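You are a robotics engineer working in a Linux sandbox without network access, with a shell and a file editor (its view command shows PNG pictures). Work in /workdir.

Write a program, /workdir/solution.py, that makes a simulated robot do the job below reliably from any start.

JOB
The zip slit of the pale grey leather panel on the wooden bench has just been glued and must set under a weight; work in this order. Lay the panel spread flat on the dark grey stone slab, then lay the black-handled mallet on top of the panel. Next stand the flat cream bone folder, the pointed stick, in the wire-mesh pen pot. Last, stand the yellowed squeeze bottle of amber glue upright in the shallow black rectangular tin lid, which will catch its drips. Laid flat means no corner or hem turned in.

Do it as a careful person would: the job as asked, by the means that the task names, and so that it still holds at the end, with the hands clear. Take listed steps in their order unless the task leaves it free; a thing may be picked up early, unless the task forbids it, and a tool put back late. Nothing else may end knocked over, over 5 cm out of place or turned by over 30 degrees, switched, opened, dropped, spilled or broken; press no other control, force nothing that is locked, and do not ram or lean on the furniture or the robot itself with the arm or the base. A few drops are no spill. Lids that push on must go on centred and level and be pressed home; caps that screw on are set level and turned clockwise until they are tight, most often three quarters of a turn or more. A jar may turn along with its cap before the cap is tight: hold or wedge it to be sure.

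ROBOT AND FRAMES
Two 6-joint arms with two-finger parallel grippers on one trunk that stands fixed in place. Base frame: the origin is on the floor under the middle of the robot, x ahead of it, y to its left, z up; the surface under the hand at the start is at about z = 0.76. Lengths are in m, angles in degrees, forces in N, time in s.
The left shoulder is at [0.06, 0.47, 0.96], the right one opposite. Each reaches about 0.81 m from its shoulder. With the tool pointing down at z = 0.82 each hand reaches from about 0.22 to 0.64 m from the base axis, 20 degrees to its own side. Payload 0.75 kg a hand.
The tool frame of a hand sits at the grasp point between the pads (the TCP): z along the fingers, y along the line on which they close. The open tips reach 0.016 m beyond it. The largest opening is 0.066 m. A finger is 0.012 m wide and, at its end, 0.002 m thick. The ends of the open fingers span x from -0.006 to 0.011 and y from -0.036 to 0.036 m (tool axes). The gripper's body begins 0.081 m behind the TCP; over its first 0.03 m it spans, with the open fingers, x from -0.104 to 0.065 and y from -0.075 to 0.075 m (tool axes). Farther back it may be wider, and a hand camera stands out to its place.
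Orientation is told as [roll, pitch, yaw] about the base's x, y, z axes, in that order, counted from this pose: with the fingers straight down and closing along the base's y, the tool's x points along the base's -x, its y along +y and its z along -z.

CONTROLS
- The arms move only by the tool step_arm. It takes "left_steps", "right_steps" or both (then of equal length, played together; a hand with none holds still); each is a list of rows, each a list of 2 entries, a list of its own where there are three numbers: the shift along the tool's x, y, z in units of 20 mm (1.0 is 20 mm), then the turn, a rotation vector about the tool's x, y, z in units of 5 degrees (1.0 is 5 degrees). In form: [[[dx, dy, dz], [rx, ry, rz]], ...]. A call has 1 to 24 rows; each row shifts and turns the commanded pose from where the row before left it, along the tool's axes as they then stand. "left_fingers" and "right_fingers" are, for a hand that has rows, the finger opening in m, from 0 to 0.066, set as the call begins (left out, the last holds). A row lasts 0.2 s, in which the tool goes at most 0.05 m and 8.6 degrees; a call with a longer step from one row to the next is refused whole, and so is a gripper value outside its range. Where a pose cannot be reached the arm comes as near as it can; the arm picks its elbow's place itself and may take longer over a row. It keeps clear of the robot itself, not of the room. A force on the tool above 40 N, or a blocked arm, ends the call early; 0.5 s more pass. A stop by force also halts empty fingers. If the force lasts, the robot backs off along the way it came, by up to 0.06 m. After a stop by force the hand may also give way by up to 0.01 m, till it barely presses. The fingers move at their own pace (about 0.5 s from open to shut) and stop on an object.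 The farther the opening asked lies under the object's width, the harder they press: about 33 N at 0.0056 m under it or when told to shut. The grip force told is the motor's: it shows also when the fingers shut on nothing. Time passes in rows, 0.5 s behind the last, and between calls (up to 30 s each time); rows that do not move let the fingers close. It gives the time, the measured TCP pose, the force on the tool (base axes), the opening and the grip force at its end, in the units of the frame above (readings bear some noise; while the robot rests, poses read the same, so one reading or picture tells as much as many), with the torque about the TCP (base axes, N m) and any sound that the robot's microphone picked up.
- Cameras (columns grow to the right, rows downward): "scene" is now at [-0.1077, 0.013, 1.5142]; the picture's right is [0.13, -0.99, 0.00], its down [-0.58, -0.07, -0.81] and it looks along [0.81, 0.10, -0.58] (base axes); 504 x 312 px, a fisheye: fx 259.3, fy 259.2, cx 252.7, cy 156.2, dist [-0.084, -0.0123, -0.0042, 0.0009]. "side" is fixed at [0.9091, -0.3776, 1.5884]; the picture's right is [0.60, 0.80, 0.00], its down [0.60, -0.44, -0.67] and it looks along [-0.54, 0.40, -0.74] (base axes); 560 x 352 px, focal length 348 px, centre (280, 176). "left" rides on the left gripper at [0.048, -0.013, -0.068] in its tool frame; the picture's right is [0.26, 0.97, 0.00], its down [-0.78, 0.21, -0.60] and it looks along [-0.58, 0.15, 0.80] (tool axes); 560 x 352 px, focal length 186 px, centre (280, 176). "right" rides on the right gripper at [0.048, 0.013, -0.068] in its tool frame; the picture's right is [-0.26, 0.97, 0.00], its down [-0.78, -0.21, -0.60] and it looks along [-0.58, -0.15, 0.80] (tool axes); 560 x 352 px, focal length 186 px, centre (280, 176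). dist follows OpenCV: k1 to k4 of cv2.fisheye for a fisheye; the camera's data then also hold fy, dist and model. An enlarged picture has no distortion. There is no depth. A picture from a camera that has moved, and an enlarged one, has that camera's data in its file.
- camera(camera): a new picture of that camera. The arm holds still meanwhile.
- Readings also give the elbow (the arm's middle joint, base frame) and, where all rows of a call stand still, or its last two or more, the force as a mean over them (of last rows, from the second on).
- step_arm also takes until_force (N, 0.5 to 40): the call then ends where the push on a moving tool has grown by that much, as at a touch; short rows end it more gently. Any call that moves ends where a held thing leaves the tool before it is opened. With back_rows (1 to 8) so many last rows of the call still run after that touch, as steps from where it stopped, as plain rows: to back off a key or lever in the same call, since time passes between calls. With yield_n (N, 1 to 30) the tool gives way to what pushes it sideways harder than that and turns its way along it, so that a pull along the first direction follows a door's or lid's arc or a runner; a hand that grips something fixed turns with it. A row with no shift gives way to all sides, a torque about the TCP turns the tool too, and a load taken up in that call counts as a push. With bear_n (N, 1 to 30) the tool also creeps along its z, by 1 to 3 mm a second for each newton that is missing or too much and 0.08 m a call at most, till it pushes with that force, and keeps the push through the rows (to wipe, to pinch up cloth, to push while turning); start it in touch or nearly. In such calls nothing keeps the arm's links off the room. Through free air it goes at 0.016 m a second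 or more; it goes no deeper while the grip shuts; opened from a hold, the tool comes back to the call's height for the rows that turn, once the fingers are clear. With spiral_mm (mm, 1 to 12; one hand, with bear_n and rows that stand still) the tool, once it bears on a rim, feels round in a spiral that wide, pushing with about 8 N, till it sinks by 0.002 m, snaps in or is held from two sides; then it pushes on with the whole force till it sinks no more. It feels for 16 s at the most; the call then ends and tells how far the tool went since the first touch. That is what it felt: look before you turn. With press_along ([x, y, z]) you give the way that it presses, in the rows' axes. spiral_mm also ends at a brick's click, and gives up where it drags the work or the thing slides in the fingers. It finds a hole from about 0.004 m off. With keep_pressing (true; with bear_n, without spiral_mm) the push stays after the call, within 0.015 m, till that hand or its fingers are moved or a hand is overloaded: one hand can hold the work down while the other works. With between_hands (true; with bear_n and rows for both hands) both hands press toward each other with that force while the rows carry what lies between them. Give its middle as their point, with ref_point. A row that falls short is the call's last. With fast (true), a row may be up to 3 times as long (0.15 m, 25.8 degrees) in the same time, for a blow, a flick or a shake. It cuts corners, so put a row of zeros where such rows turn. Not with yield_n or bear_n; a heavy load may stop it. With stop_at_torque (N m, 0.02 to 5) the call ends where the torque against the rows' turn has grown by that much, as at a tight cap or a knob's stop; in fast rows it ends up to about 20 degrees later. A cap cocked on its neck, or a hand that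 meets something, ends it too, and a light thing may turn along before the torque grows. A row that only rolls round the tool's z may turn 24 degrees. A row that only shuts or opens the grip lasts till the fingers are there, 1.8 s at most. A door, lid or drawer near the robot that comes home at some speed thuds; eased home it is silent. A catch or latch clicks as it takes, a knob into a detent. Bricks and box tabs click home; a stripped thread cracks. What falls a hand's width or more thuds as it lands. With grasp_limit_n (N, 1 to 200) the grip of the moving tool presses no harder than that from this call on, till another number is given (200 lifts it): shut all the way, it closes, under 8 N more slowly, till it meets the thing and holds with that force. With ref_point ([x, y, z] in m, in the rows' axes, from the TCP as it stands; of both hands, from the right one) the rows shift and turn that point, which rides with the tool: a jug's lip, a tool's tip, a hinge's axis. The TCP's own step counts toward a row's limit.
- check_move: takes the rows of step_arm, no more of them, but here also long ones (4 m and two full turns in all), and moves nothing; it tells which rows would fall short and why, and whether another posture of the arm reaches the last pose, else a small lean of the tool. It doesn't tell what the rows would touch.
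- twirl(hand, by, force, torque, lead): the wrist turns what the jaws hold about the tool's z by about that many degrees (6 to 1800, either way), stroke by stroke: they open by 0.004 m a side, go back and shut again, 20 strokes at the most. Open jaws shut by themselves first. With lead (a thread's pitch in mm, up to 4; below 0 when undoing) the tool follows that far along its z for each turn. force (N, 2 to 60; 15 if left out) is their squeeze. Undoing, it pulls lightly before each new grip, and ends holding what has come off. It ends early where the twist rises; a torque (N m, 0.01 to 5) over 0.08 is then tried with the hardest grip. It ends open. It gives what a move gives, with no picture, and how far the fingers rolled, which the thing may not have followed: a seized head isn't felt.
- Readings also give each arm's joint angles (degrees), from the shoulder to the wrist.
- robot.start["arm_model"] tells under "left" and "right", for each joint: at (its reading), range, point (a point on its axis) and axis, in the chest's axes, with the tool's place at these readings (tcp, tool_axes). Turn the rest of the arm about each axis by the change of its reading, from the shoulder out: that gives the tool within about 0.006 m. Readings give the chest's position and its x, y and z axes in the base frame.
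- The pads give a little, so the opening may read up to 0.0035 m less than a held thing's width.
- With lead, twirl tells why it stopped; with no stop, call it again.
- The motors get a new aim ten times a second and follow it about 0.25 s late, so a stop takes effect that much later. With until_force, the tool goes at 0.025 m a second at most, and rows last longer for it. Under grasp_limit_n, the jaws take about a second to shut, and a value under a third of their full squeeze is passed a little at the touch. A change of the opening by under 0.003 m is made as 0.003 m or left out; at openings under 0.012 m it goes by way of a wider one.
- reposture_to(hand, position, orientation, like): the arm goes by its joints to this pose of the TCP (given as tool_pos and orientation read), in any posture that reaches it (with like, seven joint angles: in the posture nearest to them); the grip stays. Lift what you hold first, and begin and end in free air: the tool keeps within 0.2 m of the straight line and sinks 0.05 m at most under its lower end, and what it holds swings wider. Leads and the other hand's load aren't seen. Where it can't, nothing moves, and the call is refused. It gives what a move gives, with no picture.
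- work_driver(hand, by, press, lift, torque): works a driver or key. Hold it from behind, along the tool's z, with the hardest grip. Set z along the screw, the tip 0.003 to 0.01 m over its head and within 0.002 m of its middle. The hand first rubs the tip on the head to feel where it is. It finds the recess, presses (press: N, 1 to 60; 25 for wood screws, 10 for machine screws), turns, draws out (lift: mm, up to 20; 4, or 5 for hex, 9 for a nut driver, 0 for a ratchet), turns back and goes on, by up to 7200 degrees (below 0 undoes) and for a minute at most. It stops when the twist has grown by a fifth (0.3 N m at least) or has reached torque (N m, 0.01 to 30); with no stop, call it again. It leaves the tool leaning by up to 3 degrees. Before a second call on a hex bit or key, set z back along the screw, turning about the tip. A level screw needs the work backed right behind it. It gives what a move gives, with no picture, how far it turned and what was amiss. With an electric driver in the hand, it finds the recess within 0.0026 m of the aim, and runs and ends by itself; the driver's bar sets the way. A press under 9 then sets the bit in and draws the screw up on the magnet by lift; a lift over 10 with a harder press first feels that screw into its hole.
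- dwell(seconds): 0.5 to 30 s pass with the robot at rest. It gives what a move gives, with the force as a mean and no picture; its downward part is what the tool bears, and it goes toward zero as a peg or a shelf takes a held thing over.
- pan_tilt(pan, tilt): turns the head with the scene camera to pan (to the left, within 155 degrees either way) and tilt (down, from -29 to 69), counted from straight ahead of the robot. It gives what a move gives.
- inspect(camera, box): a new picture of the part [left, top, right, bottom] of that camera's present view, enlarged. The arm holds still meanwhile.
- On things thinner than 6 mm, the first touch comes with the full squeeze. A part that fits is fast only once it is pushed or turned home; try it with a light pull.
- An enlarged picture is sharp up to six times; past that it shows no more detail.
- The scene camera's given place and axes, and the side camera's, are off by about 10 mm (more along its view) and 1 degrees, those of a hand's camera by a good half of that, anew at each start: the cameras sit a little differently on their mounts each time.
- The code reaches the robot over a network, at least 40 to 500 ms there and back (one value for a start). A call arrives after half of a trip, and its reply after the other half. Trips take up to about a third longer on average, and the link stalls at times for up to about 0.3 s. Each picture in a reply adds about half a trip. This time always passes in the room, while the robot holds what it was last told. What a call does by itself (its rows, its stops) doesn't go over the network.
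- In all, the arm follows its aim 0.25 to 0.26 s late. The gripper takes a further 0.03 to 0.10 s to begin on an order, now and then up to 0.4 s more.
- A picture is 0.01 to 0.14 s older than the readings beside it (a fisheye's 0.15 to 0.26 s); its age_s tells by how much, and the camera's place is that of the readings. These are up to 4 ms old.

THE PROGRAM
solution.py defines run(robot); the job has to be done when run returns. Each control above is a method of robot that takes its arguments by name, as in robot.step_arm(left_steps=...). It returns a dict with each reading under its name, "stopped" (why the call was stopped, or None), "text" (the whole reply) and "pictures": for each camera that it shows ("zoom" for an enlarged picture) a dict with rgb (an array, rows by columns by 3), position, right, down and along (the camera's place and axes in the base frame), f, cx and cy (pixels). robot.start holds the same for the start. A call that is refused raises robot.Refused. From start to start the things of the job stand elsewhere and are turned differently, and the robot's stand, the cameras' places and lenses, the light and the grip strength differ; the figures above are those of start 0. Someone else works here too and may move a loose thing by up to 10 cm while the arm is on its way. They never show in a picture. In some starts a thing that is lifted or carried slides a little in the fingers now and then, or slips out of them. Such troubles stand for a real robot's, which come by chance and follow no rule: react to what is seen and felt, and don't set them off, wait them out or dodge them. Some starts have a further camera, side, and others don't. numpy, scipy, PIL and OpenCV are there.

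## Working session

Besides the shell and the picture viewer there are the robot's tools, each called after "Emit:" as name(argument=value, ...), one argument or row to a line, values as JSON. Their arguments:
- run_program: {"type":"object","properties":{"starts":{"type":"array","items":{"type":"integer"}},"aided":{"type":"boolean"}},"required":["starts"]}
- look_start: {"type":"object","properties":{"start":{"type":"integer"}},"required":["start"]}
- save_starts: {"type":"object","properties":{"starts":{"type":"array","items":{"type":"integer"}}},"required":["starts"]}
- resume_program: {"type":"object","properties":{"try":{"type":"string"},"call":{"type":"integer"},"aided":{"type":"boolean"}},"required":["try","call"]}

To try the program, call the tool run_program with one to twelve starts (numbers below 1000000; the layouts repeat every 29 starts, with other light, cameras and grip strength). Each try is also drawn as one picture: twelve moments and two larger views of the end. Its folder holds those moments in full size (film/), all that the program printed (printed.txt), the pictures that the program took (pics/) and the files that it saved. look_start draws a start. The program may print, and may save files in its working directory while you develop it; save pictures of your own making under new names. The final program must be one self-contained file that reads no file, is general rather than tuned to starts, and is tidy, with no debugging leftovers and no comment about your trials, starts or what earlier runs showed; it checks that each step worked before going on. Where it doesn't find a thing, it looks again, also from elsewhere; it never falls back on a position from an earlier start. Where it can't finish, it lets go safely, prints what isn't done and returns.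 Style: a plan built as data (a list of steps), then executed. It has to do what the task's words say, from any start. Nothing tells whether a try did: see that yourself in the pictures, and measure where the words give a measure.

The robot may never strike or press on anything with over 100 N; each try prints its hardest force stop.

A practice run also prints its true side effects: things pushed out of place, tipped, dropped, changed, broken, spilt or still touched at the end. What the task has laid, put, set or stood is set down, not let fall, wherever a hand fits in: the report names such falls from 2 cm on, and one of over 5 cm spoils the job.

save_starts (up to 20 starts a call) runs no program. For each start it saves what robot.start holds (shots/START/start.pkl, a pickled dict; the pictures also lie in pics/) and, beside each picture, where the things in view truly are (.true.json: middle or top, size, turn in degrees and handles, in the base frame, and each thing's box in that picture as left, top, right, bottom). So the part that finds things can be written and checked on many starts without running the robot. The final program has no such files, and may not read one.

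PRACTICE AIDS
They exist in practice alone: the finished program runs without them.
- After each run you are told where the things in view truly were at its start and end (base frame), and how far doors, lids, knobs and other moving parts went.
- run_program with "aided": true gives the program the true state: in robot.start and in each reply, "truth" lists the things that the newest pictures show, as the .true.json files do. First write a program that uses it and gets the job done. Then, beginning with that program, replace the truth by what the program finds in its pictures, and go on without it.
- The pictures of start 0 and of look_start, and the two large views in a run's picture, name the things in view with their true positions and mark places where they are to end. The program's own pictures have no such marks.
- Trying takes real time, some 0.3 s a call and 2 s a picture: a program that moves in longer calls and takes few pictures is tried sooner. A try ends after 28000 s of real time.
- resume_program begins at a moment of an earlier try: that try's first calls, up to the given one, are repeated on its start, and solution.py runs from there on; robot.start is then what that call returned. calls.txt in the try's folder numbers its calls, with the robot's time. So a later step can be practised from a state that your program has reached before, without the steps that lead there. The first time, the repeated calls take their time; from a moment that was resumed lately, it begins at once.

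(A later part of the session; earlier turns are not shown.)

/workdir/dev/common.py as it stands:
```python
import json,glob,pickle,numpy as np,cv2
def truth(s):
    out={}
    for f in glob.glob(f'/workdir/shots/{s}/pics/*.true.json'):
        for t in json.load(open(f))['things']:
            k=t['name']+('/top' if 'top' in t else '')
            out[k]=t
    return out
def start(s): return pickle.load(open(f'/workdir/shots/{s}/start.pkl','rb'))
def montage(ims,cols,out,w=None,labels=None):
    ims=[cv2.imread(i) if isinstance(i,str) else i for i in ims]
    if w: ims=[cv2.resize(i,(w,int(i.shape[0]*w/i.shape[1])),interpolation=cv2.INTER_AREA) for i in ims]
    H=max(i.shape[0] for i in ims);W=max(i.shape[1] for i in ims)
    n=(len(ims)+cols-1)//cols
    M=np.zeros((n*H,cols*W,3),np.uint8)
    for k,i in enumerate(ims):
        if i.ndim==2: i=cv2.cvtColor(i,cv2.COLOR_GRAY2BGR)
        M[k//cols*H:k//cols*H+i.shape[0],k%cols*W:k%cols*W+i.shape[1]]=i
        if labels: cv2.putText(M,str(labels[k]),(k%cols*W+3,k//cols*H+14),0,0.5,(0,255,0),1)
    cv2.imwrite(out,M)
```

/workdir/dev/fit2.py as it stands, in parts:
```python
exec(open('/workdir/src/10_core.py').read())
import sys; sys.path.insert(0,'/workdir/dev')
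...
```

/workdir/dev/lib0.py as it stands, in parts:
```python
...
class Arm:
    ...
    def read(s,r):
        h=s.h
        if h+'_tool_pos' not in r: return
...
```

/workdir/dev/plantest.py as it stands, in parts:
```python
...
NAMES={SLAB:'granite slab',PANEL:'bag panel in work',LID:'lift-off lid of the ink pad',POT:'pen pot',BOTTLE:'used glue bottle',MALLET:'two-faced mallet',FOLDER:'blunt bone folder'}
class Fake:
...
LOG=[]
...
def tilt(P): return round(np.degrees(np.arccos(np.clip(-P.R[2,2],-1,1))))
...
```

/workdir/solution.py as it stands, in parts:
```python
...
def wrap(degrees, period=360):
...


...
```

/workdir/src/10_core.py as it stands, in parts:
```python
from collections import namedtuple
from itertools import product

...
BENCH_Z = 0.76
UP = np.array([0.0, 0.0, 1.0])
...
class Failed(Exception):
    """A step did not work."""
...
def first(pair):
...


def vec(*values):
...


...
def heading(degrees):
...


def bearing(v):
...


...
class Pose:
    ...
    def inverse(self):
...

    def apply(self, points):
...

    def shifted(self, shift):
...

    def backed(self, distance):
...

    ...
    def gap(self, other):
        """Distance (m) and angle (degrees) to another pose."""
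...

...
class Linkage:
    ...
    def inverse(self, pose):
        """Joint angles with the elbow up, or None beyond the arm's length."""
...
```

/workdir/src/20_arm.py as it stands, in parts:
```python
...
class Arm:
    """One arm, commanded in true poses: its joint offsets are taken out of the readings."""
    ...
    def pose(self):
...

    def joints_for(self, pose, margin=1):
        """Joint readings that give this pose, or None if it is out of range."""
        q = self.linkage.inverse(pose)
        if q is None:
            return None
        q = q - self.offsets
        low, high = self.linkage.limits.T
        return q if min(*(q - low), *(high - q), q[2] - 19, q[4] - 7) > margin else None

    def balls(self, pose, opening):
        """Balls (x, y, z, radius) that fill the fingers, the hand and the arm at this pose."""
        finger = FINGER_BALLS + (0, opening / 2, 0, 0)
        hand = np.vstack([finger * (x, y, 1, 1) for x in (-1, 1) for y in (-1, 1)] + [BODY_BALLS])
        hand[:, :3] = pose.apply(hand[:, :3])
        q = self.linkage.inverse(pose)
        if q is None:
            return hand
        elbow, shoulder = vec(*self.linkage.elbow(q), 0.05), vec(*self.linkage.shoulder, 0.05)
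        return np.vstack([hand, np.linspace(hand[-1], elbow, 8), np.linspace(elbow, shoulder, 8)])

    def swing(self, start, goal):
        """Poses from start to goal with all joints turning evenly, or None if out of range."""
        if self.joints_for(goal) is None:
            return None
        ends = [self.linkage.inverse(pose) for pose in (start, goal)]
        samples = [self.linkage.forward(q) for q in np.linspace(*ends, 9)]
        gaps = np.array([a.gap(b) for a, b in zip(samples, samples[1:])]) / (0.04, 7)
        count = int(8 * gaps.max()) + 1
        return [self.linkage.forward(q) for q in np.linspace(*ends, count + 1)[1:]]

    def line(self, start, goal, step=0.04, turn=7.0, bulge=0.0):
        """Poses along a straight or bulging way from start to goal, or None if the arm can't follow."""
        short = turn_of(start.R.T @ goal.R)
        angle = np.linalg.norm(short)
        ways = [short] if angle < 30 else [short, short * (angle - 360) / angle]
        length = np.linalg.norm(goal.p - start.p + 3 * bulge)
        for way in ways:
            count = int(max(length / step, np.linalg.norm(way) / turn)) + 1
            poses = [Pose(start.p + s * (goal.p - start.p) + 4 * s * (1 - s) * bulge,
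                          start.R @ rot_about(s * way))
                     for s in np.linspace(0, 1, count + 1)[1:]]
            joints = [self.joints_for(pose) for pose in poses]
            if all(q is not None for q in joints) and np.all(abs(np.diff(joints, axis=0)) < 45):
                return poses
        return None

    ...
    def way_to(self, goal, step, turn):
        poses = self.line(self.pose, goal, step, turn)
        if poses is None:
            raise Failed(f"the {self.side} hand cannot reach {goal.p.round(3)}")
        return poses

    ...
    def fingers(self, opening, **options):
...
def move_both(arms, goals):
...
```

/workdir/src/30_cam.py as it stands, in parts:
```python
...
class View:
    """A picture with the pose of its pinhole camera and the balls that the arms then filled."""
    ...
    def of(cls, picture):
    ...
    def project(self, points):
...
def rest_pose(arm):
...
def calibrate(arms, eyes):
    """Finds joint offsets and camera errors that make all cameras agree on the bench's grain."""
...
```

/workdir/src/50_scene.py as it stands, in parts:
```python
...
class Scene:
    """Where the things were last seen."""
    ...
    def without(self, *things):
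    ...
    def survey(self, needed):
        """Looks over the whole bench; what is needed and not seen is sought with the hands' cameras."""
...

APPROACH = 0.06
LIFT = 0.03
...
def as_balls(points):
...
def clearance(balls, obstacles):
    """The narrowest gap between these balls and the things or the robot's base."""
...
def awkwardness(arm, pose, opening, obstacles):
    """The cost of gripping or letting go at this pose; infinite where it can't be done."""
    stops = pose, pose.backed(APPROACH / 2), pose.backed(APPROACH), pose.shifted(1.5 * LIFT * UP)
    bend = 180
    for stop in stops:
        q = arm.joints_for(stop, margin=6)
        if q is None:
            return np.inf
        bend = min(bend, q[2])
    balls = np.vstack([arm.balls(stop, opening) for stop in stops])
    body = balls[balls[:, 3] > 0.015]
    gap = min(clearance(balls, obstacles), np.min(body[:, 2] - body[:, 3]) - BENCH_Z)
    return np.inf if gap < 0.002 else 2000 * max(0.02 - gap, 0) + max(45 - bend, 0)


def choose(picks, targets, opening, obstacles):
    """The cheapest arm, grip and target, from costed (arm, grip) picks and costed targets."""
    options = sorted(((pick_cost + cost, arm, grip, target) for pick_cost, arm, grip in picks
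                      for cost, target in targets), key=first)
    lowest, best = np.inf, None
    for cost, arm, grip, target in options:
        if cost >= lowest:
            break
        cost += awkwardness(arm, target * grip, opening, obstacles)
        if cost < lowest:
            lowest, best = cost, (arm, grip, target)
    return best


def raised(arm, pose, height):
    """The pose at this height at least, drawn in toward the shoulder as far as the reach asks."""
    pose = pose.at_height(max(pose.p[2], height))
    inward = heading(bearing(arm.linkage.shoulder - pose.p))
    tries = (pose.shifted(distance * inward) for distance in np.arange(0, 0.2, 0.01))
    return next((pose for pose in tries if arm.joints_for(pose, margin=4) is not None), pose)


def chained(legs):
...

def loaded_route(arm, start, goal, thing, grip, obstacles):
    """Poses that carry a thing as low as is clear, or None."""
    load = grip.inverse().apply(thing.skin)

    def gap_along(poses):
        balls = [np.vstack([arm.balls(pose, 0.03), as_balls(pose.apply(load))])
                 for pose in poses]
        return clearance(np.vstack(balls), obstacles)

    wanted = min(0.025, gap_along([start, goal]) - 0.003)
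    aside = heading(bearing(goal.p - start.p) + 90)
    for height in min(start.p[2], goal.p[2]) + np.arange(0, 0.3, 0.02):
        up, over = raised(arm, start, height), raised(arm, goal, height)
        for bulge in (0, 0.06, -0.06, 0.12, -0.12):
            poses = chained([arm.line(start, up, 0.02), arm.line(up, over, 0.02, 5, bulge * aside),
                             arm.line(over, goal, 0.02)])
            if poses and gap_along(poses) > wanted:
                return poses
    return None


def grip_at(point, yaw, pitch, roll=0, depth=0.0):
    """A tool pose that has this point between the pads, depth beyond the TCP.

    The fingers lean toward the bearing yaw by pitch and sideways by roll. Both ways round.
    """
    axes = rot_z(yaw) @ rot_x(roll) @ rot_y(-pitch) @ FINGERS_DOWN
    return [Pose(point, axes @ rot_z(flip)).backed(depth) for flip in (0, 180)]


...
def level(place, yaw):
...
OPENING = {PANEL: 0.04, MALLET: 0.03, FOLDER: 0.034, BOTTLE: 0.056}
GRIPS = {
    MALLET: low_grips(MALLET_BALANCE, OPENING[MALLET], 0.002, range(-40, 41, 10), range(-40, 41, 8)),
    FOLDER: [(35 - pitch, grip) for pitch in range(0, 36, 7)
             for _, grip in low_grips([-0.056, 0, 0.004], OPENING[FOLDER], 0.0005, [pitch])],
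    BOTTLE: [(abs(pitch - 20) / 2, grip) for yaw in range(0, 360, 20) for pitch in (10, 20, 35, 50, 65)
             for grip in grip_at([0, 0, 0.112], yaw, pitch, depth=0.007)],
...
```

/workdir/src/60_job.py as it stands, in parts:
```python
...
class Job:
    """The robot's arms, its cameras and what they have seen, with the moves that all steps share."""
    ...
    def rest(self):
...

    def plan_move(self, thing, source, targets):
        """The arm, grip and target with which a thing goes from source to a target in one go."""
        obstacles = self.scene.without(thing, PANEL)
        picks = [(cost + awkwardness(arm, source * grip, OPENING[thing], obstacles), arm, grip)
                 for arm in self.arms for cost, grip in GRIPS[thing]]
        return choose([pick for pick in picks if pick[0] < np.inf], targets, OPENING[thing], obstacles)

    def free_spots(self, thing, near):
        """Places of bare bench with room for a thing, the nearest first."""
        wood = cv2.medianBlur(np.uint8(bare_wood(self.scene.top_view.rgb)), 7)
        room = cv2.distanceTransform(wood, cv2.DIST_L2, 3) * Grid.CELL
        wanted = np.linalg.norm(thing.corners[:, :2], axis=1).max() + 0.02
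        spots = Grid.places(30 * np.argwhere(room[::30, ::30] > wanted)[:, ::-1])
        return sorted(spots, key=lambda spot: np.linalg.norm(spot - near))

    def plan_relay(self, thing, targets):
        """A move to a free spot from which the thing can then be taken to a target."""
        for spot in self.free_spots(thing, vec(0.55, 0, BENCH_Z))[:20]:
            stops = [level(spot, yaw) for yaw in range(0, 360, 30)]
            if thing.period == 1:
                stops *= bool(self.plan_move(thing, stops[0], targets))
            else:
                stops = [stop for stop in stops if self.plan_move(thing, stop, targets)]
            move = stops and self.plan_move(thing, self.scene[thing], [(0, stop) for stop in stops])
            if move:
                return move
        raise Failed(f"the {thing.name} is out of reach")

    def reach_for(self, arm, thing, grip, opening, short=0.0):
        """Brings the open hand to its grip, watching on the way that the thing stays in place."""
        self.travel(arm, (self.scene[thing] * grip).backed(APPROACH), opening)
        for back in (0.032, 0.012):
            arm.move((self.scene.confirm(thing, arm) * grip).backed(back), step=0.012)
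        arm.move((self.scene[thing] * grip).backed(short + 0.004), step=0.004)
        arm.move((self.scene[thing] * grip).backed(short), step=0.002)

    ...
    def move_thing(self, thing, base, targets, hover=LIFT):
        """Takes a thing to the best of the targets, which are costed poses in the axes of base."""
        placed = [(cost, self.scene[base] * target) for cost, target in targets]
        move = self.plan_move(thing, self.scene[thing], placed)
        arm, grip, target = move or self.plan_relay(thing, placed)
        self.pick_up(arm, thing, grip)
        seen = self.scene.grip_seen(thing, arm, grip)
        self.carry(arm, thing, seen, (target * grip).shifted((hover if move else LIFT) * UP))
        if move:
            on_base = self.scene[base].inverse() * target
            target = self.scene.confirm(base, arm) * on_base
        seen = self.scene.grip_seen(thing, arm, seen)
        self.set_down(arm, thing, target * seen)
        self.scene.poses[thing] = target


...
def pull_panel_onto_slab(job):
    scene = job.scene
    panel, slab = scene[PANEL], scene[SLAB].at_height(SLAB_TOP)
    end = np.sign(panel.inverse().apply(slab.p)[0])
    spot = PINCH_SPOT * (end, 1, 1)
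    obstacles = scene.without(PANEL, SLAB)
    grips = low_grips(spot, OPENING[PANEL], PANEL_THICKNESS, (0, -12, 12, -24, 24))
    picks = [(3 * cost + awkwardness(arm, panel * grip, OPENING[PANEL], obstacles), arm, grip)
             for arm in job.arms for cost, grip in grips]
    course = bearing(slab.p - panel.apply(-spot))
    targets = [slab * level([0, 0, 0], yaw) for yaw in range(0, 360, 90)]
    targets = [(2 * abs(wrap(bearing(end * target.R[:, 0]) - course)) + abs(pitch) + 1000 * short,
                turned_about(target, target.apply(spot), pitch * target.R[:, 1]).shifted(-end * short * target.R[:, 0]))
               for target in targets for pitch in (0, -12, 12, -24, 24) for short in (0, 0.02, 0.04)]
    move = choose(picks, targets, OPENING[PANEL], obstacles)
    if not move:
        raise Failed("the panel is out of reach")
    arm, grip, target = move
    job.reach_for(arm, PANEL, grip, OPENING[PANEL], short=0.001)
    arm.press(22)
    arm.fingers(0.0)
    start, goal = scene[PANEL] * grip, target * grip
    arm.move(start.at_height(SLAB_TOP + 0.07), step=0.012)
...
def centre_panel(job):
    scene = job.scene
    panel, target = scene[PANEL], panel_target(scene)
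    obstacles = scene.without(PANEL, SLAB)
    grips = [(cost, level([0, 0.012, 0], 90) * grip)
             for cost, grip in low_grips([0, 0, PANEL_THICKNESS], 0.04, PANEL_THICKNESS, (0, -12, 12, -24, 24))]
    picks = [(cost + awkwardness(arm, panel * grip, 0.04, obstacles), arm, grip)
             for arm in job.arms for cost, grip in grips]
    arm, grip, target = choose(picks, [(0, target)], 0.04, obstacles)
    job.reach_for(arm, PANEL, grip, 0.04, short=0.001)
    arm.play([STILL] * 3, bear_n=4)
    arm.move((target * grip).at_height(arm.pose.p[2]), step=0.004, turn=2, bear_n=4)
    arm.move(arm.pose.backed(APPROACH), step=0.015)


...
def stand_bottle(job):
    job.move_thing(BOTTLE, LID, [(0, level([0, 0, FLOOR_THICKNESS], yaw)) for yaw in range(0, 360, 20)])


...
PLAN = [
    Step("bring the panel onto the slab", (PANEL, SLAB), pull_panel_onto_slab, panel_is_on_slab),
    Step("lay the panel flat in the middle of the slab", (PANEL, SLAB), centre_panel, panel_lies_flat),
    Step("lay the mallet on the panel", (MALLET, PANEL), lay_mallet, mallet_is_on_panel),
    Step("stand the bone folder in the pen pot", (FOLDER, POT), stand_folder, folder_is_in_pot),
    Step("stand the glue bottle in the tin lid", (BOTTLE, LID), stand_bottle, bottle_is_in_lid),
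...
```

```bash
cd /workdir && python3 - <<'E'
s=open('/workdir/src/50_scene.py').read()
old=s[s.index("def choose("):s.index("def raised(")]
s=s.replace(old,'''def moves(arms, source, grips, targets, opening, obstacles):
    """Yields (cost, arm, grip, target) for a thing at source, the cheapest first."""
    queue = []
    for arm, (cost, grip) in product(arms, grips):
        cost += awkwardness(arm, source * grip, opening, obstacles)
        if cost < np.inf:
            for extra, target in targets:
                heappush(queue, (cost + extra, len(queue), False, arm, grip, target))
    while queue:
        cost, order, complete, arm, grip, target = heappop(queue)
        if complete:
            yield cost, arm, grip, target
            continue
        cost += awkwardness(arm, target * grip, opening, obstacles)
        if cost < np.inf:
            cost += 0.15 * abs(arm.joints_for(target * grip) - arm.joints_for(source * grip)).sum()
            heappush(queue, (cost, order, True, arm, grip, target))


''')
old=s[s.index("def loaded_route("):s.index("def grip_at(")]
s=s.replace(old,'''def loaded_route(arm, start, goal, thing, grip, obstacles):
    """Poses that carry a thing as low as is clear, or None. Only the folder may tip on the way."""
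    load = grip.inverse().apply(thing.skin)

    def gap_along(poses):
        balls = np.vstack([part for pose in poses
                           for part in (arm.balls(pose, 0.02), as_balls(pose.apply(load)))])
        return min(clearance(balls, obstacles), np.min(balls[:, 2] - balls[:, 3]) - BENCH_Z + 0.008)

    wanted = min(0.025, gap_along([start, goal]) - 0.003)
    aside = heading(bearing(goal.p - start.p) + 90)
    for height in min(start.p[2], goal.p[2]) + np.arange(0, 0.3, 0.02):
        up, over = raised(arm, start, height), raised(arm, goal, height)
        ways = [arm.line(up, over, 0.02, 5, bulge * aside) for bulge in (0, 0.05, -0.05, 0.1, -0.1)]
        if thing is FOLDER:
            ways.append(arm.swing(up, over, 0.02, 5))
        for way in ways:
            poses = way and chained([arm.line(start, up, 0.02), way, arm.line(over, goal, 0.02)])
            if poses and gap_along(poses) > wanted:
                return poses
    return None


''')
s=s.replace("APPROACH = 0.06","APPROACH = 0.05").replace("range(0, 360, 20) for pitch in (10, 20, 35, 50, 65)","range(0, 360, 12)\n             for pitch in (10, 22, 34, 46, 56, 64, 72, 80)").replace("0.112]","0.113]")
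open('/workdir/src/50_scene.py','w').write(s)
s=open('/workdir/src/20_arm.py').read()
s=s.replace("def swing(self, start, goal):","def swing(self, start, goal, step=0.04, turn=7.0):").replace("/ (0.04, 7)","/ (step, turn)")
open('/workdir/src/20_arm.py','w').write(s)
s=open('/workdir/src/10_core.py').read()
s=s.replace("from itertools import product","from heapq import heappop, heappush\nfrom itertools import islice, product")
open('/workdir/src/10_core.py','w').write(s)
s=open('/workdir/src/60_job.py').read()
old=s[s.index("    def plan_move("):s.index("    def free_spots(")]
s=s.replace(old,'''    def plan_move(self, thing, source, targets, hover):
        """The arm, grip and target with which a thing goes from source to a target, or None."""
        obstacles = self.scene.without(thing, PANEL)
        options = moves(self.arms, source, GRIPS[thing], targets, OPENING[thing], obstacles)
        lowest, best = np.inf, None
        for cost, arm, grip, target in islice(options, 25):
            if cost > lowest - 5:
                break
            start, goal = (source * grip).shifted(LIFT * UP), (target * grip).shifted(hover * UP)
            route = loaded_route(arm, start, goal, thing, grip, obstacles)
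            if route:
                cost += 400 * (max(pose.p[2] for pose in route) - max(start.p[2], goal.p[2]))
                if cost < lowest:
                    lowest, best = cost, (arm, grip, target)
        return best

''')
old=s[s.index("    def plan_relay("):s.index("    def reach_for(")]
s=s.replace(old,'''    def plan_relay(self, thing, targets, hover):
        """A move to a free spot from which the thing can then be taken to a target."""
        for spot in self.free_spots(thing, vec(0.52, -0.05, BENCH_Z))[:30]:
            good = [yaw for yaw in range(0, thing.period, 30)
                    if self.plan_move(thing, level(spot, yaw), targets, hover)]
            stops = [(0, level(spot, yaw)) for yaw in range(0, 360, 15) if yaw % thing.period in good]
            move = stops and self.plan_move(thing, self.scene[thing], stops, LIFT)
            if move:
                return move
        raise Failed(f"the {thing.name} is out of reach")

''')
s=s.replace("self.scene[thing], placed)","self.scene[thing], placed, hover)").replace("plan_relay(thing, placed)","plan_relay(thing, placed, hover)")
old=s[s.index("    picks = [(3 * cost"):s.index("    course = ")]
s=s.replace(old,"")
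s=s.replace("    move = choose(picks, targets, OPENING[PANEL], obstacles)","    move = next(moves(job.arms, panel, [(3 * c, g) for c, g in grips], targets, OPENING[PANEL], obstacles), None)").replace("    arm, grip, target = move\n    job.reach_for(arm, PANEL","    _, arm, grip, target = move\n    job.reach_for(arm, PANEL")
old=s[s.index("    picks = [(cost + awkwardness(arm, panel"):s.index("    job.reach_for(arm, PANEL, grip, 0.04")]
s=s.replace(old,"    _, arm, grip, target = next(moves(job.arms, panel, grips, [(0, target)], 0.04, obstacles))\n")
s=s.replace("for yaw in range(0, 360, 20)])","for yaw in range(0, 360, 15)])")
s+='''

def carry_out(job, step):
    for attempt in range(6):
        try:
            if step.check(job.scene):
                return True
            if attempt < 5:
                step.do(job)
        except Failed as trouble:
            print(f"While trying to {step.what}: {trouble}.")
            job.let_go()
        job.rest()
        job.scene.survey(step.things)
    return False


def run(robot):
    job = Job(robot)
    calibrate(job.arms, job.eyes)
    job.scene.survey(THINGS)
    for index, step in enumerate(PLAN):
        if not carry_out(job, step):
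            print("Not done: " + "; ".join(step.what for step in PLAN[index:]) + ".")
            return
    print("The job is done.")
'''
s=s.replace('''    def plan_move(''','''    def let_go(self):
        for arm in self.arms:
            if arm.pose.gap(rest_pose(arm))[0] > 0.04:
                arm.fingers(0.045)

    def plan_move(''',1)
open('/workdir/src/60_job.py','w').write(s)
s=open('/workdir/dev/plantest.py').read()
old=s[s.index("_lr="):s.index("rng=")]
s=s.replace(old,'''_c=Job.carry
def carry(job,arm,t,grip,g):
    r=loaded_route(arm,arm.pose,g,t,grip,job.scene.without(t))
    if r: LOG.append('h%d n%d t%d'%(100*(max((p*grip.inverse()).apply(t.corners)[:,2].min() for p in r)-.76),len(r),tilt(g)))
    _c(job,arm,t,grip,g)
Job.carry=carry
''')
open('/workdir/dev/plantest.py','w').write(s)
E
python3 dev/plantest.py 'range(29)' | cut -d'|' -f1,3-
```

```text
0 l0/0 | l40/0 h6 n20 t40 | l14/0 h17 n24 t59 | l72/0 h3 n22 t72 2s
1 r0/0 | r30/0 h6 n21 t30 | l28/0 h12 n25 t45 | r64/0 h3 n26 t64 2s
2 r0/0 | r20/0 h6 n25 t20 | l0/0 h17 n31 t73 | r34/0 h3 n17 t34 6s
3 r0/0 | r13/7 h6 n20 t13 | l35/0 h17 n29 t38 | l46/0 h3 n14 t46 RELAY r22/0 h3 n15 t22 4s
4 r0/0 | r31/23 h6 n29 t31 | l28/0 h17 n25 t45 | r34/0 h3 n17 t34 3s
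5 r0/0 | r20/0 h6 n21 t20 | l21/0 h12 n24 t52 | l46/0 h3 n14 t46 RELAY r34/0 h3 n23 t34 6s
6 r0/0 | r10/0 h6 n18 t10 | l7/0 h17 n26 t66 | l72/0 h3 n20 t72 2s
7 r0/0 | r40/0 h7 n23 t40 | l35/0 h17 n33 t38 | l46/0 h3 n12 t46 RELAY r34/0 h3 n17 t34 4s
8 r0/0 | r37/30 h6 n23 t37 | l21/0 h17 n34 t52 | FAIL the glue bottle is out of reach 58s
9 r0/0 | r21/7 h6 n27 t21 | l35/0 h17 n32 t38 | r34/0 h3 n19 t34 4s
10 r0/0 | r0/0 h6 n20 t0 | l7/0 h17 n35 t66 | l46/0 h3 n12 t46 RELAY r22/0 h3 n17 t22 6s
11 r0/0 | r24/23 h6 n21 t24 | l0/0 h17 n32 t73 | r56/0 h3 n26 t56 2s
12 r0/0 | r30/0 h7 n19 t30 | l0/0 h12 n24 t73 | l46/0 h3 n11 t46 RELAY r22/0 h3 n18 t22 5s
13 r0/0 | r30/0 h6 n18 t30 | l35/0 h17 n32 t38 | l46/0 h3 n11 t46 RELAY r34/0 h3 n19 t34 4s
14 r0/0 | r40/36 h7 n21 t40 | l21/0 h12 n28 t52 | r64/0 h3 n18 t64 1s
15 r0/0 | r0/0 h6 n23 t0 | l0/0 h15 n25 t73 | r46/0 h3 n25 t46 3s
16 r0/0 | r0/0 h6 n33 t0 | l14/0 h12 n26 t59 | r46/0 h3 n24 t46 3s
17 l24/0 | r43/15 h6 n25 t43 | l35/0 h12 n36 t38 | l46/0 h3 n24 t46 RELAY r22/0 h3 n17 t22 4s
18 r0/0 | r10/0 h6 n32 t10 | l28/0 h17 n24 t45 | r64/0 h3 n22 t64 2s
19 r0/0 | r30/0 h6 n26 t30 | l21/0 h12 n22 t52 | r46/0 h3 n20 t46 2s
20 r0/0 | r0/0 h6 n27 t0 | l35/0 h17 n35 t38 | r56/0 h3 n21 t56 2s
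21 r0/0 | r43/15 h6 n23 t43 | l0/0 h12 n30 t73 | r46/0 h3 n28 t46 2s
22 r0/0 | r20/0 h6 n21 t20 | l35/0 h12 n27 t38 | l56/0 h3 n16 t56 RELAY r34/0 h3 n18 t34 5s
23 r0/0 | r34/15 h6 n17 t34 | l14/0 h12 n29 t59 | l46/0 h3 n12 t46 RELAY r22/0 h3 n15 t22 4s
24 r0/0 | r10/0 h6 n20 t10 | l35/0 h17 n32 t38 | l34/0 h3 n13 t34 RELAY r22/0 h3 n15 t22 5s
25 r0/0 | r24/23 h6 n24 t24 | l21/0 h17 n29 t52 | r56/0 h3 n20 t56 2s
26 l12/0 | r30/0 h6 n19 t30 | l28/0 h17 n31 t45 | l46/0 h3 n17 t46 RELAY r22/0 h3 n12 t22 5s
27 l12/0 | r40/0 h6 n23 t40 | l35/0 h17 n30 t38 | l34/0 h3 n14 t34 RELAY r22/0 h3 n14 t22 4s
28 r0/0 | r10/0 h6 n25 t10 | l35/0 h17 n36 t38 | r64/0 h3 n23 t64 2s
```

```bash
cd /workdir && cat > /tmp/d.py <<'E'
import sys; sys.argv=['x','[]']
exec(open('/workdir/dev/plantest.py').read())
s=8;T=truth(s); job=Job(Fake(start(s))); sc=job.scene
for t in THINGS: tr=T[NAMES[t]]; sc.poses[t]=level([*tr['centre'][:2],.76],tr.get('yaw',9)+90*(t in(MALLET,PANEL)))
print(sc[BOTTLE].p,[a.linkage.shoulder for a in job.arms])
for a in job.arms:
  for c,g in GRIPS[BOTTLE]:
    P=sc[BOTTLE]*g; q=a.linkage.inverse(P)
    if q is not None and q[2]>22: print(a.side,tilt(P),q.round(),a.linkage.inverse(P.backed(.05)).round()[3:],awkwardness(a,P,.056,sc.without(BOTTLE)))
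E
python3 /tmp/d.py
```

```text
[0.68 0.   0.76] [array([0.06, 0.47, 0.96]), array([ 0.06, -0.47,  0.96])]
left 64 [-32.  71.  26. -43.  27.  49.] [-70.  20.  78.] inf
left 64 [ -32.   71.   26.  -43.   27. -131.] [ -70.   20. -102.] inf
left 72 [-32.  68.  37. -79.  20.  84.] [-109.   22.  117.] inf
left 72 [-32.  68.  37. -79.  20. -96.] [-109.   22.  -63.] inf
left 80 [ -32.   69.   40. -113.   22.  119.] [-132.   30.  140.] inf
left 80 [ -32.   69.   40. -113.   22.  -61.] [-132.   30.  -40.] inf
left 64 [-36.  67.  35. -15.  15.  16.] [-51.   5.  53.] inf
left 64 [ -36.   67.   35.  -15.   15. -164.] [ -51.    5. -127.] inf
left 72 [-36.  65.  43. -96.   4.  97.] [-158.   12.  160.] inf
left 72 [-36.  65.  43. -96.   4. -83.] [-158.   12.  -20.] inf
left 80 [ -36.   66.   47. -162.   14.  163.] [-169.   25.  171.] inf
left 80 [ -36.   66.   47. -162.   14.  -17.] [-169.   25.   -9.] inf
left 64 [-40.  68.  33.  34.  19. -37.] [ 68.  12. -73.] inf
left 64 [-40.  68.  33.  34.  19. 143.] [ 68.  12. 107.] inf
left 72 [-40.  66.  41.  86.  11. -89.] [ 129.   16. -134.] inf
left 72 [-40.  66.  41.  86.  11.  91.] [129.  16.  46.] inf
left 80 [ -40.   67.   45.  135.   17. -138.] [ 150.   26. -155.] inf
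left 80 [-40.  67.  45. 135.  17.  42.] [150.  26.  25.] inf
left 72 [-43.  72.  29.  72.  27. -79.] [  97.   28. -108.] inf
left 72 [-43.  72.  29.  72.  27. 101.] [97. 28. 72.] inf
left 80 [ -44.   73.   34.   99.   28. -106.] [ 118.   34. -129.] inf
left 80 [-44.  73.  34.  99.  28.  74.] [118.  34.  51.] inf
right 72 [ 43.  72.  29. -70.  23.  76.] [-102.   24.  111.] inf
right 72 [  43.   72.   29.  -70.   23. -104.] [-102.   24.  -69.] inf
right 80 [  43.   72.   34. -103.   23.  109.] [-125.   31.  134.] inf
right 80 [  43.   72.   34. -103.   23.  -71.] [-125.   31.  -46.] inf
right 64 [ 39.  69.  30. -20.  18.  22.] [-55.   8.  58.] inf
right 64 [  39.   69.   30.  -20.   18. -158.] [ -55.    8. -122.] inf
right 72 [ 39.  67.  39. -76.   7.  78.] [-143.   12.  146.] inf
right 72 [  39.   67.   39.  -76.    7. -102.] [-143.   12.  -34.] inf
right 80 [  39.   68.   43. -147.   13.  149.] [-161.   24.  164.] inf
right 80 [  39.   68.   43. -147.   13.  -31.] [-161.   24.  -16.] inf
right 64 [ 35.  70.  29.  25.  19. -27.] [ 60.  10. -63.] inf
right 64 [ 35.  70.  29.  25.  19. 153.] [ 60.  10. 117.] inf
right 72 [ 35.  67.  39.  76.   9. -79.] [ 135.   13. -139.] inf
right 72 [ 35.  67.  39.  76.   9. 101.] [135.  13.  41.] inf
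right 80 [  35.   68.   43.  140.   14. -142.] [ 156.   25. -160.] inf
right 80 [ 35.  68.  43. 140.  14.  38.] [156.  25.  20.] inf
right 72 [ 31.  73.  27.  69.  25. -75.] [  99.   26. -108.] inf
right 72 [ 31.  73.  27.  69.  25. 105.] [99. 26. 72.] inf
right 80 [  31.   73.   32.  100.   25. -105.] [ 121.   32. -131.] inf
right 80 [ 31.  73.  32. 100.  25.  75.] [121.  32.  49.] inf
```

```bash
cd /workdir && python3 - <<'E'
s=open('/workdir/src/20_arm.py').read()
old=s[s.index("    def joints_for("):s.index("    def balls(")]
s=s.replace(old,'''    def leeway(self, pose):
        """Degrees left before a joint's limit or a straight elbow or wrist; below 0 out of reach."""
        q = self.linkage.inverse(pose)
        if q is None:
            return -np.inf
        q = q - self.offsets
        low, high = self.linkage.limits.T
        return min(*np.minimum(q - low, high - q) * (1, 3, 1, 1, 1, 0.5), q[2] - 18, q[4] - 5)

''')
s=s.replace("        if self.joints_for(goal) is None:","        if self.leeway(goal) < 0:")
s=s.replace('''            joints = [self.joints_for(pose) for pose in poses]
            if all(q is not None for q in joints) and np.all(abs(np.diff(joints, axis=0)) < 45):
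                return poses
''','''            if all(self.leeway(pose) > margin for pose in poses):
                joints = [self.linkage.inverse(pose) for pose in poses]
                if np.all(abs(np.diff(joints, axis=0)) < 60):
                    return poses
''').replace("bulge=0.0):","bulge=0.0, margin=0):").replace("poses = self.line(self.pose, goal, step, turn)","poses = self.line(self.pose, goal, step, turn, margin=-5)")
open('/workdir/src/20_arm.py','w').write(s)
s=open('/workdir/src/50_scene.py').read()
s=s.replace('''    bend = 180
    for stop in stops:
        q = arm.joints_for(stop, margin=6)
        if q is None:
            return np.inf
        bend = min(bend, q[2])
''','''    leeway = min(map(arm.leeway, stops)) if arm.leeway(pose) > 1 else 0
    if leeway < 1:
        return np.inf
''').replace("max(45 - bend, 0)","max(22 - leeway, 0) ** 2 / 8")
s=s.replace("            cost += 0.15 * abs(arm.joints_for(target * grip) - arm.joints_for(source * grip)).sum()\n","            turns = arm.linkage.inverse(target * grip) - arm.linkage.inverse(source * grip)\n            cost += 0.15 * abs(turns).sum()\n")
s=s.replace("arm.joints_for(pose, margin=4) is not None","arm.leeway(pose) > 1")
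open('/workdir/src/50_scene.py','w').write(s)
s=open('/workdir/src/60_job.py').read()
s=s.replace('''            good = [yaw for yaw in range(0, thing.period, 30)
                    if self.plan_move(thing, level(spot, yaw), targets, hover)]
''','''            good = [yaw for yaw in range(0, thing.period, 30)
                    if self.plan_move(thing, level(spot, yaw), targets, hover)]
''')
open('/workdir/src/60_job.py','w').write(s)
E
python3 dev/plantest.py '(0,4,6,8,14,17,21)' | cut -d'|' -f1,3-
cat > dev/hooks.py <<'E'


# ======== development hooks (never part of the final program)
import pickle, time, os, json
np.set_printoptions(precision=1,suppress=True,linewidth=200)
NAMES={SLAB:'granite slab',PANEL:'bag panel in work',LID:'lift-off lid of the ink pad',POT:'pen pot',BOTTLE:'used glue bottle',MALLET:'two-faced mallet',FOLDER:'blunt bone folder'}
class G: truth={}; t=0; n=0; robot=None; side=None; k=0; opt={}
def log(*a):
    with open('log.txt','a') as f: print('%.0f'%G.t,*a,file=f)
class Spy:
    def __init__(s,r): s.r=r; s.start=r.start; s.Refused=r.Refused; s.see(r.start)
    def see(s,rep):
        for t in rep.get('truth',[]):
            if 'centre' in t: G.truth[t['name']]=t
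        G.t=rep.get('time',G.t)
        x=[l for l in rep.get('text','').split('\n') if l.startswith(('sound','heard','stopped','note')) or 'short' in l or 'thud' in l]
        if x: log('   !',' '.join(x)[:170])
    def __getattr__(s,n):
        def f(**k):
            rep=getattr(s.r,n)(**k); s.see(rep); return rep
        return f
def save(rgb,name):
    G.n+=1; cv2.imwrite('s%02d_%s.png'%(G.n,name),np.ascontiguousarray(rgb[:,:,::-1]))
def snap(P,name,half=60):
    c=G.side
    if c is None or not G.opt.get('snap'): return
    u,v=View.of(c).project(np.array(P,float)); H,W=c['rgb'].shape[:2]
    u=np.clip(u,half,W-half); v=np.clip(v,half*.63,H-half*.63)
    save(G.robot.inspect(camera='side',box=[int(u-half),int(v-half*.62),int(u+half),int(v+half*.62)])['pictures']['zoom']['rgb'],name)
def versus(thing,P):
    t=G.truth.get(NAMES[thing])
    if not t: return ''
    mid={PANEL:(0,-.006,.001),BOTTLE:(0,0,.059),MALLET:(0,0,.012),POT:(0,0,.049),FOLDER:(0,0,.0035)}.get(thing,thing.middle)
    d=1000*(P.apply(mid)-t['centre']); tl=np.degrees(np.arccos(np.clip(P.R[2,2],-1,1)))
    if thing is PANEL:
        o=np.array(t['own_corners']); return 'err %s %.1f top %s open %s cz %s'%(d,wrap(bearing(P.R[:,0])-90-bearing(o[2]+o[3]-o[0]-o[1])),t['top_z'],t['lies_open'],(1000*o[:,2]).astype(int))
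    return 'err %s %.1f tilt %.0f/%s'%(d,wrap(bearing(P.R[:,0])-t['yaw'],min(90,thing.period)),tl,t['tilt'])
_fit=fit
def fit(thing,pose,views,spread,others):
    P,sup=_fit(thing,pose,views,spread,others); G.k+=1
    if len(views)>1 or sup<0.85 or thing in G.opt.get('step',()):
        log('  fit#%d'%G.k,thing.name,len(views),'held' if spread is not RESTING else '','%.2f'%sup,(1000*P.p).round(),'%.0f'%bearing(P.R[:,0]),versus(thing,P))
    return P,sup
def pack(v): return dict(rgb=cv2.imencode('.png',np.uint8(v.rgb))[1],pose=(v.pose.p,v.pose.R),K=v.K,balls=v.arm_balls)
def dump(name,scene,**k):
    G.n+=1; pickle.dump(dict(k,poses={t.name:(p.p,p.R) for t,p in scene.poses.items()},truth=G.truth),open('d%03d_%s.pkl'%(G.n,name),'wb'))
_views_of=Scene.views_of
def views_of(s,thing,pose,arm):
    vs=_views_of(s,thing,pose,arm); P=arm.pose
    dump(thing.name.split()[-1],s,thing=thing.name,guess=(pose.p,pose.R),tool=(P.p,P.R),opening=arm.opening,squeeze=arm.squeeze,views=[pack(v) for v in vs]); return vs
Scene.views_of=views_of
_survey=Scene.survey
def survey(s,*a,**k):
    before={t.name:(p.p,p.R) for t,p in s.poses.items()}; t=time.process_time(); r=_survey(s,*a,**k)
    dump('survey',s,before=before,views=[pack(s.top_view)]); log('survey d%d missing'%G.n,[t.name for t in THINGS if t not in s.poses],'cpu %.0f'%(time.process_time()-t)); return r
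Scene.survey=survey
def state(a): return '%s %s F%s w%.1f'%(a.side[0],1000*a.pose.p,a.force.round(),1000*a.opening)
_follow=Arm.follow
def follow(a,poses,**o):
    try: return _follow(a,poses,**o)
    finally:
        if G.opt.get('moves'): log('   mv',len(poses),state(a),'off',1000*(a.pose.p-poses[-1].p),'%.1f'%a.pose.gap(poses[-1])[1])
        if a.squeeze>5 and G.opt.get('snap',0)>1: snap(a.pose.p,'mv')
Arm.follow=follow
_touch=Arm.touch
def touch(a,g,*r,**k):
    x=_touch(a,g,*r,**k); log('   touch',state(a),'off',1000*(a.pose.p-g.p)); return x
Arm.touch=touch
_fingers=Arm.fingers
def fingers(a,w,**o):
    b=state(a); r=_fingers(a,w,**o); log('  fingers',b,'->',state(a)); snap(a.pose.p,'open' if w else 'shut'); return r
Arm.fingers=fingers
_calibrate=calibrate
def calibrate(arms,eyes):
    f='/workdir/dev/cal/%s.npy'%G.key
    if os.path.exists(f) and not G.opt.get('recal'):
        x=np.load(f).reshape(5,6); eyes.head_error=x[0]
        for i,a in enumerate(arms): a.offsets,a.mount_error=x[1+2*i:3+2*i]
        move_both(arms,[rest_pose(a) for a in arms])
    else:
        _calibrate(arms,eyes); np.save(os.path.basename(f),np.hstack([eyes.head_error]+[v for a in arms for v in (a.offsets,a.mount_error)]))
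    log('cal',eyes.head_error,*[a.offsets for a in arms])
_mg=match_grain
def match_grain(v,r):
    m=_mg(v,r); log('  grain',m and len(m[0])); return m
_carry_out=carry_out
def carry_out(job,step,*a,**k):
    G.opt['step']=step.things; log('STEP',step.what); r=_carry_out(job,step,*a,**k); log('STEP ->',r); return r
_run=run
def run(robot):
    G.robot=Spy(robot); G.side=robot.start['pictures'].get('side'); G.key='_'.join(map(str,robot.start['left_tool_pos']))
    G.sid=json.load(open('/workdir/dev/ids.json')).get(G.key); t=time.time()
    if 'tweak' in globals(): tweak()
    _run(G.robot); log('wall',time.time()-t,'cpu',time.process_time())
E
sed -i '/# DEV/d; /^    return fit.x$/d' src/30_cam.py
cat > dev/t1.py <<'E'
def tweak():
    G.opt.update(snap=2,moves=1)
E
cat src/*.py dev/hooks.py dev/t1.py > solution.py; python3 -c "import solution"
```

```text
0 l0/0 | l40/0 h6 n20 t40 | l14/0 h17 n24 t59 | l64/0 h3 n22 t64 4s
4 r0/0 | r31/23 h6 n29 t31 | l14/0 h17 n30 t59 | r34/0 h3 n17 t34 4s
6 r0/0 | r0/0 h6 n18 t0 | l7/0 h17 n26 t66 | l72/0 h3 n18 t72 2s
8 r0/0 | r37/30 h6 n23 t37 | l21/0 h17 n34 t52 | r80/0 h3 n22 t80 2s
14 r0/0 | r40/36 h7 n21 t40 | l21/0 h12 n28 t52 | r72/0 h3 n18 t72 2s
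17 l24/0 | r34/15 h7 n20 t34 | l35/0 h12 n33 t38 | l46/0 h3 n24 t46 RELAY r22/0 h3 n17 t22 10s
21 r0/0 | r41/7 h6 n23 t41 | l0/0 h12 n30 t73 | r46/0 h3 n28 t46 4s
```

Emit:
run_program(
  starts=[11,14,25,4],
  aided=true,
)

```text
start 11: the program ran to its end; ended at 168 s after 174 calls; force stops 0; side effects: none; picture: runs/012_start11/film.png
truly, at the start (base frame, m): bag panel in work middle [0.33, -0.267, 0.761], its own corners [[0.241, -0.184, 0.761], [0.272, -0.373, 0.762], [0.403, -0.352, 0.761], [0.372, -0.163, 0.761]], 100% lying open; granite slab top [0.36, -0.015, 0.789], turned -83.0 degrees; two-faced mallet middle [0.686, -0.239, 0.772], turned 35.0 degrees; blunt bone folder middle [0.316, 0.165, 0.763], turned 8.0 degrees; pen pot top [0.5, 0.283, 0.764], turned 132.0 degrees; used glue bottle middle [0.579, 0.033, 0.819], turned -105.0 degrees; ink pad lid top [0.5, -0.32, 0.764], turned 5.0 degrees; granite slab middle [0.36, -0.015, 0.775], turned -83.0 degrees; nozzle cap of the used glue bottle middle [0.579, 0.033, 0.898], turned -105.0 degrees; pen pot middle [0.5, 0.283, 0.809], turned 132.0 degrees; lift-off lid of the ink pad middle [0.5, -0.32, 0.765], turned 5.0 degrees
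truly, at the end (base frame, m): bag panel in work middle [0.364, -0.011, 0.791], its own corners [[0.282, 0.076, 0.791], [0.303, -0.115, 0.791], [0.435, -0.098, 0.791], [0.406, 0.092, 0.791]], 100% lying open; granite slab top [0.36, -0.015, 0.789], turned -83.0 degrees; two-faced mallet middle [0.343, -0.051, 0.803], turned -26.0 degrees; blunt bone folder middle [0.501, 0.26, 0.827], turned 93.0 degrees; pen pot top [0.499, 0.269, 0.764], turned 141.0 degrees; used glue bottle middle [0.579, 0.033, 0.819], turned -105.0 degrees; ink pad lid top [0.5, -0.32, 0.764], turned 5.0 degrees; glue brush middle [0.385, -0.726, 0.765], turned -87.0 degrees; lid of the glue pot middle [0.41, -0.8, 0.818], turned -90.0 degrees; lift-off lid of the ink pad middle [0.5, -0.32, 0.765], turned 5.0 degrees; pen pot middle [0.499, 0.269, 0.809], turned 141.0 degrees; glue pot middle [0.41, -0.8, 0.791], turned -90.0 degrees
While trying to stand the bone folder in the pen pot: the folder is out of reach.
While trying to stand the bone folder in the pen pot: the folder is out of reach.
While trying to stand the bone folder in the pen pot: the folder is out of reach.
While trying to stand the bone folder in the pen pot: the folder is out of reach.
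Not done: stand the bone folder in the pen pot; stand the glue bottle in the tin lid.

start 14: the program ran to its end; ended at 238 s after 256 calls; force stops 5, the hardest at 40 N; side effects: none; picture: runs/012_start14/film.png
truly, at the start (base frame, m): bag panel in work middle [0.33, -0.217, 0.761], its own corners [[0.241, -0.134, 0.761], [0.272, -0.323, 0.762], [0.403, -0.302, 0.761], [0.372, -0.113, 0.761]], 100% lying open; granite slab top [0.401, 0.009, 0.789], turned -88.0 degrees; two-faced mallet middle [0.678, -0.161, 0.772], turned 14.0 degrees; blunt bone folder middle [0.331, 0.145, 0.763], turned 7.0 degrees; pen pot top [0.524, 0.27, 0.764], turned 180.0 degrees; used glue bottle middle [0.612, 0.051, 0.819], turned 10.0 degrees; ink pad lid top [0.464, -0.193, 0.764], turned -89.0 degrees; lift-off lid of the ink pad middle [0.464, -0.193, 0.765], turned -89.0 degrees; granite slab middle [0.401, 0.009, 0.775], turned -88.0 degrees; nozzle cap of the used glue bottle middle [0.612, 0.051, 0.898], turned 10.0 degrees; pen pot middle [0.524, 0.27, 0.809], turned 180.0 degrees
truly, at the end (base frame, m): bag panel in work middle [0.406, 0.008, 0.791], its own corners [[0.332, 0.102, 0.791], [0.336, -0.09, 0.792], [0.469, -0.084, 0.791], [0.457, 0.107, 0.791]], 100% lying open; granite slab top [0.401, 0.009, 0.789], turned -88.0 degrees; two-faced mallet middle [0.645, -0.182, 0.772], turned 13.0 degrees; blunt bone folder middle [0.331, 0.145, 0.763], turned 7.0 degrees; pen pot top [0.524, 0.27, 0.764], turned 180.0 degrees; used glue bottle middle [0.612, 0.051, 0.819], turned 10.0 degrees; ink pad lid top [0.464, -0.193, 0.764], turned -89.0 degrees; glue brush middle [0.385, -0.676, 0.765], turned -87.0 degrees; lid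 of the glue pot middle [0.41, -0.75, 0.818], turned -90.0 degrees; glue pot middle [0.41, -0.75, 0.791], turned -90.0 degrees; nozzle cap of the new glue bottle middle [0.55, -0.75, 0.898], turned -70.0 degrees; pen pot middle [0.524, 0.27, 0.809], turned 180.0 degrees; steel star stamp middle [0.38, -0.819, 0.767], turned -90.0 degrees
While trying to lay the mallet on the panel: the right arm was stopped: stopped in row 4 (right hand): the force on the tool passed its limit at 40 N (the readings are from after the stop); the commanded pose is now the measured one.
While trying to lay the mallet on the panel: the right arm was stopped: stopped in row 4 (right hand): the force on the tool passed its limit at 40 N (the readings are from after the stop); the commanded pose is now the measured one.
While trying to lay the mallet on the panel: the right arm was stopped: stopped in row 4 (right hand): the force on the tool passed its limit at 40 N (the readings are from after the stop); the commanded pose is now the measured one.
While trying to lay the mallet on the panel: the right arm was stopped: stopped in row 4 (right hand): the force on the tool passed its limit at 40 N (the readings are from after the stop); the commanded pose is now the measured one.
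While trying to lay the mallet on the panel: the right arm was stopped: stopped in row 4 (right hand): the force on the tool passed its limit at 40 N (the readings are from after the stop); the commanded pose is now the measured one.
Not done: lay the mallet on the panel; stand the bone folder in the pen pot; stand the glue bottle in the tin lid.

start 25: the program ran to its end; ended at 339 s after 289 calls; force stops 3, the hardest at 40 N; side effects: none; picture: runs/012_start25/film.png
truly, at the start (base frame, m): bag panel in work middle [0.33, -0.267, 0.761], its own corners [[0.241, -0.184, 0.761], [0.272, -0.373, 0.762], [0.403, -0.352, 0.761], [0.372, -0.163, 0.761]], 100% lying open; granite slab top [0.4, -0.02, 0.789], turned -90.0 degrees; two-faced mallet middle [0.686, -0.319, 0.772], turned -4.0 degrees; blunt bone folder middle [0.351, 0.203, 0.763], turned 136.0 degrees; pen pot top [0.573, 0.151, 0.764], turned 112.0 degrees; used glue bottle middle [0.563, 0.018, 0.819], turned 52.0 degrees; ink pad lid top [0.456, -0.296, 0.764], turned 82.0 degrees; nozzle cap of the used glue bottle middle [0.563, 0.018, 0.898], turned 52.0 degrees; granite slab middle [0.4, -0.02, 0.775], turned -90.0 degrees; lift-off lid of the ink pad middle [0.456, -0.296, 0.765], turned 82.0 degrees; pen pot middle [0.573, 0.151, 0.809], turned 112.0 degrees
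truly, at the end (base frame, m): bag panel in work middle [0.407, -0.018, 0.791], its own corners [[0.334, 0.078, 0.793], [0.332, -0.114, 0.791], [0.464, -0.114, 0.791], [0.464, 0.077, 0.791]], 100% lying open; granite slab top [0.4, -0.02, 0.789], turned -90.0 degrees; two-faced mallet middle [0.39, -0.063, 0.803], turned -11.0 degrees; blunt bone folder middle [0.589, 0.16, 0.827], turned -150.0 degrees; used glue bottle middle [0.563, 0.018, 0.819], turned 52.0 degrees; ink pad lid top [0.456, -0.296, 0.764], turned 82.0 degrees; glue brush middle [0.385, -0.726, 0.765], turned -87.0 degrees; lid of the glue pot middle [0.41, -0.8, 0.818], turned -90.0 degrees; lift-off lid of the ink pad middle [0.456, -0.296, 0.765], turned 82.0 degrees; glue pot middle [0.41, -0.8, 0.791], turned -90.0 degrees
While trying to lay the mallet on the panel: the right arm was stopped: stopped in row 3 (right hand): the force on the tool passed its limit at 40 N (the readings are from after the stop); the commanded pose is now the measured one.
While trying to lay the mallet on the panel: the right arm was stopped: stopped in row 3 (right hand): the force on the tool passed its limit at 40 N (the readings are from after the stop); the commanded pose is now the measured one.
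While trying to lay the mallet on the panel: the right arm was stopped: stopped in row 4 (right hand): the force on the tool passed its limit at 40 N (the readings are from after the stop); the commanded pose is now the measured one.
While trying to stand the bone folder in the pen pot: the folder is out of reach.
While trying to stand the bone folder in the pen pot: the folder is out of reach.
While trying to stand the bone folder in the pen pot: the folder is out of reach.
While trying to stand the bone folder in the pen pot: the folder is out of reach.
Not done: stand the bone folder in the pen pot; stand the glue bottle in the tin lid.

start 4: the program ran to its end; ended at 417 s after 319 calls; force stops 4, the hardest at 40 N; side effects: two-faced mallet was let fall 4 cm into its place; picture: runs/012_start4/film.png
truly, at the start (base frame, m): bag panel in work middle [0.33, -0.367, 0.761], its own corners [[0.241, -0.284, 0.761], [0.272, -0.473, 0.762], [0.403, -0.452, 0.761], [0.372, -0.263, 0.761]], 100% lying open; granite slab top [0.349, -0.063, 0.789], turned -96.0 degrees; two-faced mallet middle [0.753, -0.281, 0.772], turned 50.0 degrees; blunt bone folder middle [0.316, 0.193, 0.763], turned 111.0 degrees; pen pot top [0.527, 0.086, 0.764], turned 175.0 degrees; used glue bottle middle [0.615, -0.112, 0.819], turned 55.0 degrees; ink pad lid top [0.445, -0.358, 0.764], turned 90.0 degrees; granite slab middle [0.349, -0.063, 0.775], turned -96.0 degrees; pen pot middle [0.527, 0.086, 0.809], turned 175.0 degrees; lift-off lid of the ink pad middle [0.445, -0.358, 0.765], turned 90.0 degrees; nozzle cap of the used glue bottle middle [0.615, -0.112, 0.898], turned 55.0 degrees
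truly, at the end (base frame, m): bag panel in work middle [0.352, -0.066, 0.791], its own corners [[0.29, 0.038, 0.793], [0.268, -0.153, 0.791], [0.399, -0.168, 0.791], [0.42, 0.023, 0.791]], 100% lying open; granite slab top [0.349, -0.063, 0.789], turned -96.0 degrees; two-faced mallet middle [0.331, -0.105, 0.803], turned -26.0 degrees; blunt bone folder middle [0.552, 0.091, 0.836], turned -166.0 degrees; pen pot top [0.528, 0.086, 0.764], turned 176.0 degrees; used glue bottle middle [0.607, -0.093, 0.819], turned 28.0 degrees; ink pad lid top [0.445, -0.358, 0.764], turned 90.0 degrees; lift-off lid of the ink pad middle [0.445, -0.358, 0.765], turned 90.0 degrees
While trying to lay the mallet on the panel: the right arm was stopped: stopped in row 3 (right hand): the force on the tool passed its limit at 40 N (the readings are from after the stop); the commanded pose is now the measured one.
While trying to lay the mallet on the panel: the right arm was stopped: stopped in row 4 (right hand): the force on the tool passed its limit at 40 N (the readings are from after the stop); the commanded pose is now the measured one.
While trying to lay the mallet on the panel: the right arm was stopped: stopped in row 3 (right hand): the force on the tool passed its limit at 40 N (the readings are from after the stop); the commanded pose is now the measured one.
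While trying to lay the mallet on the panel: the right arm was stopped: stopped in row 4 (right hand): the force on the tool passed its limit at 40 N (the readings are from after the stop); the commanded pose is now the measured one.
While trying to lay the mallet on the panel: the right hand cannot reach [ 0.4 -0.1  0.8].
While trying to stand the bone folder in the pen pot: the folder is out of reach.
While trying to stand the bone folder in the pen pot: the folder is out of reach.
While trying to stand the bone folder in the pen pot: the folder is out of reach.
While trying to stand the bone folder in the pen pot: the folder is out of reach.
Not done: stand the bone folder in the pen pot; stand the glue bottle in the tin lid.
```

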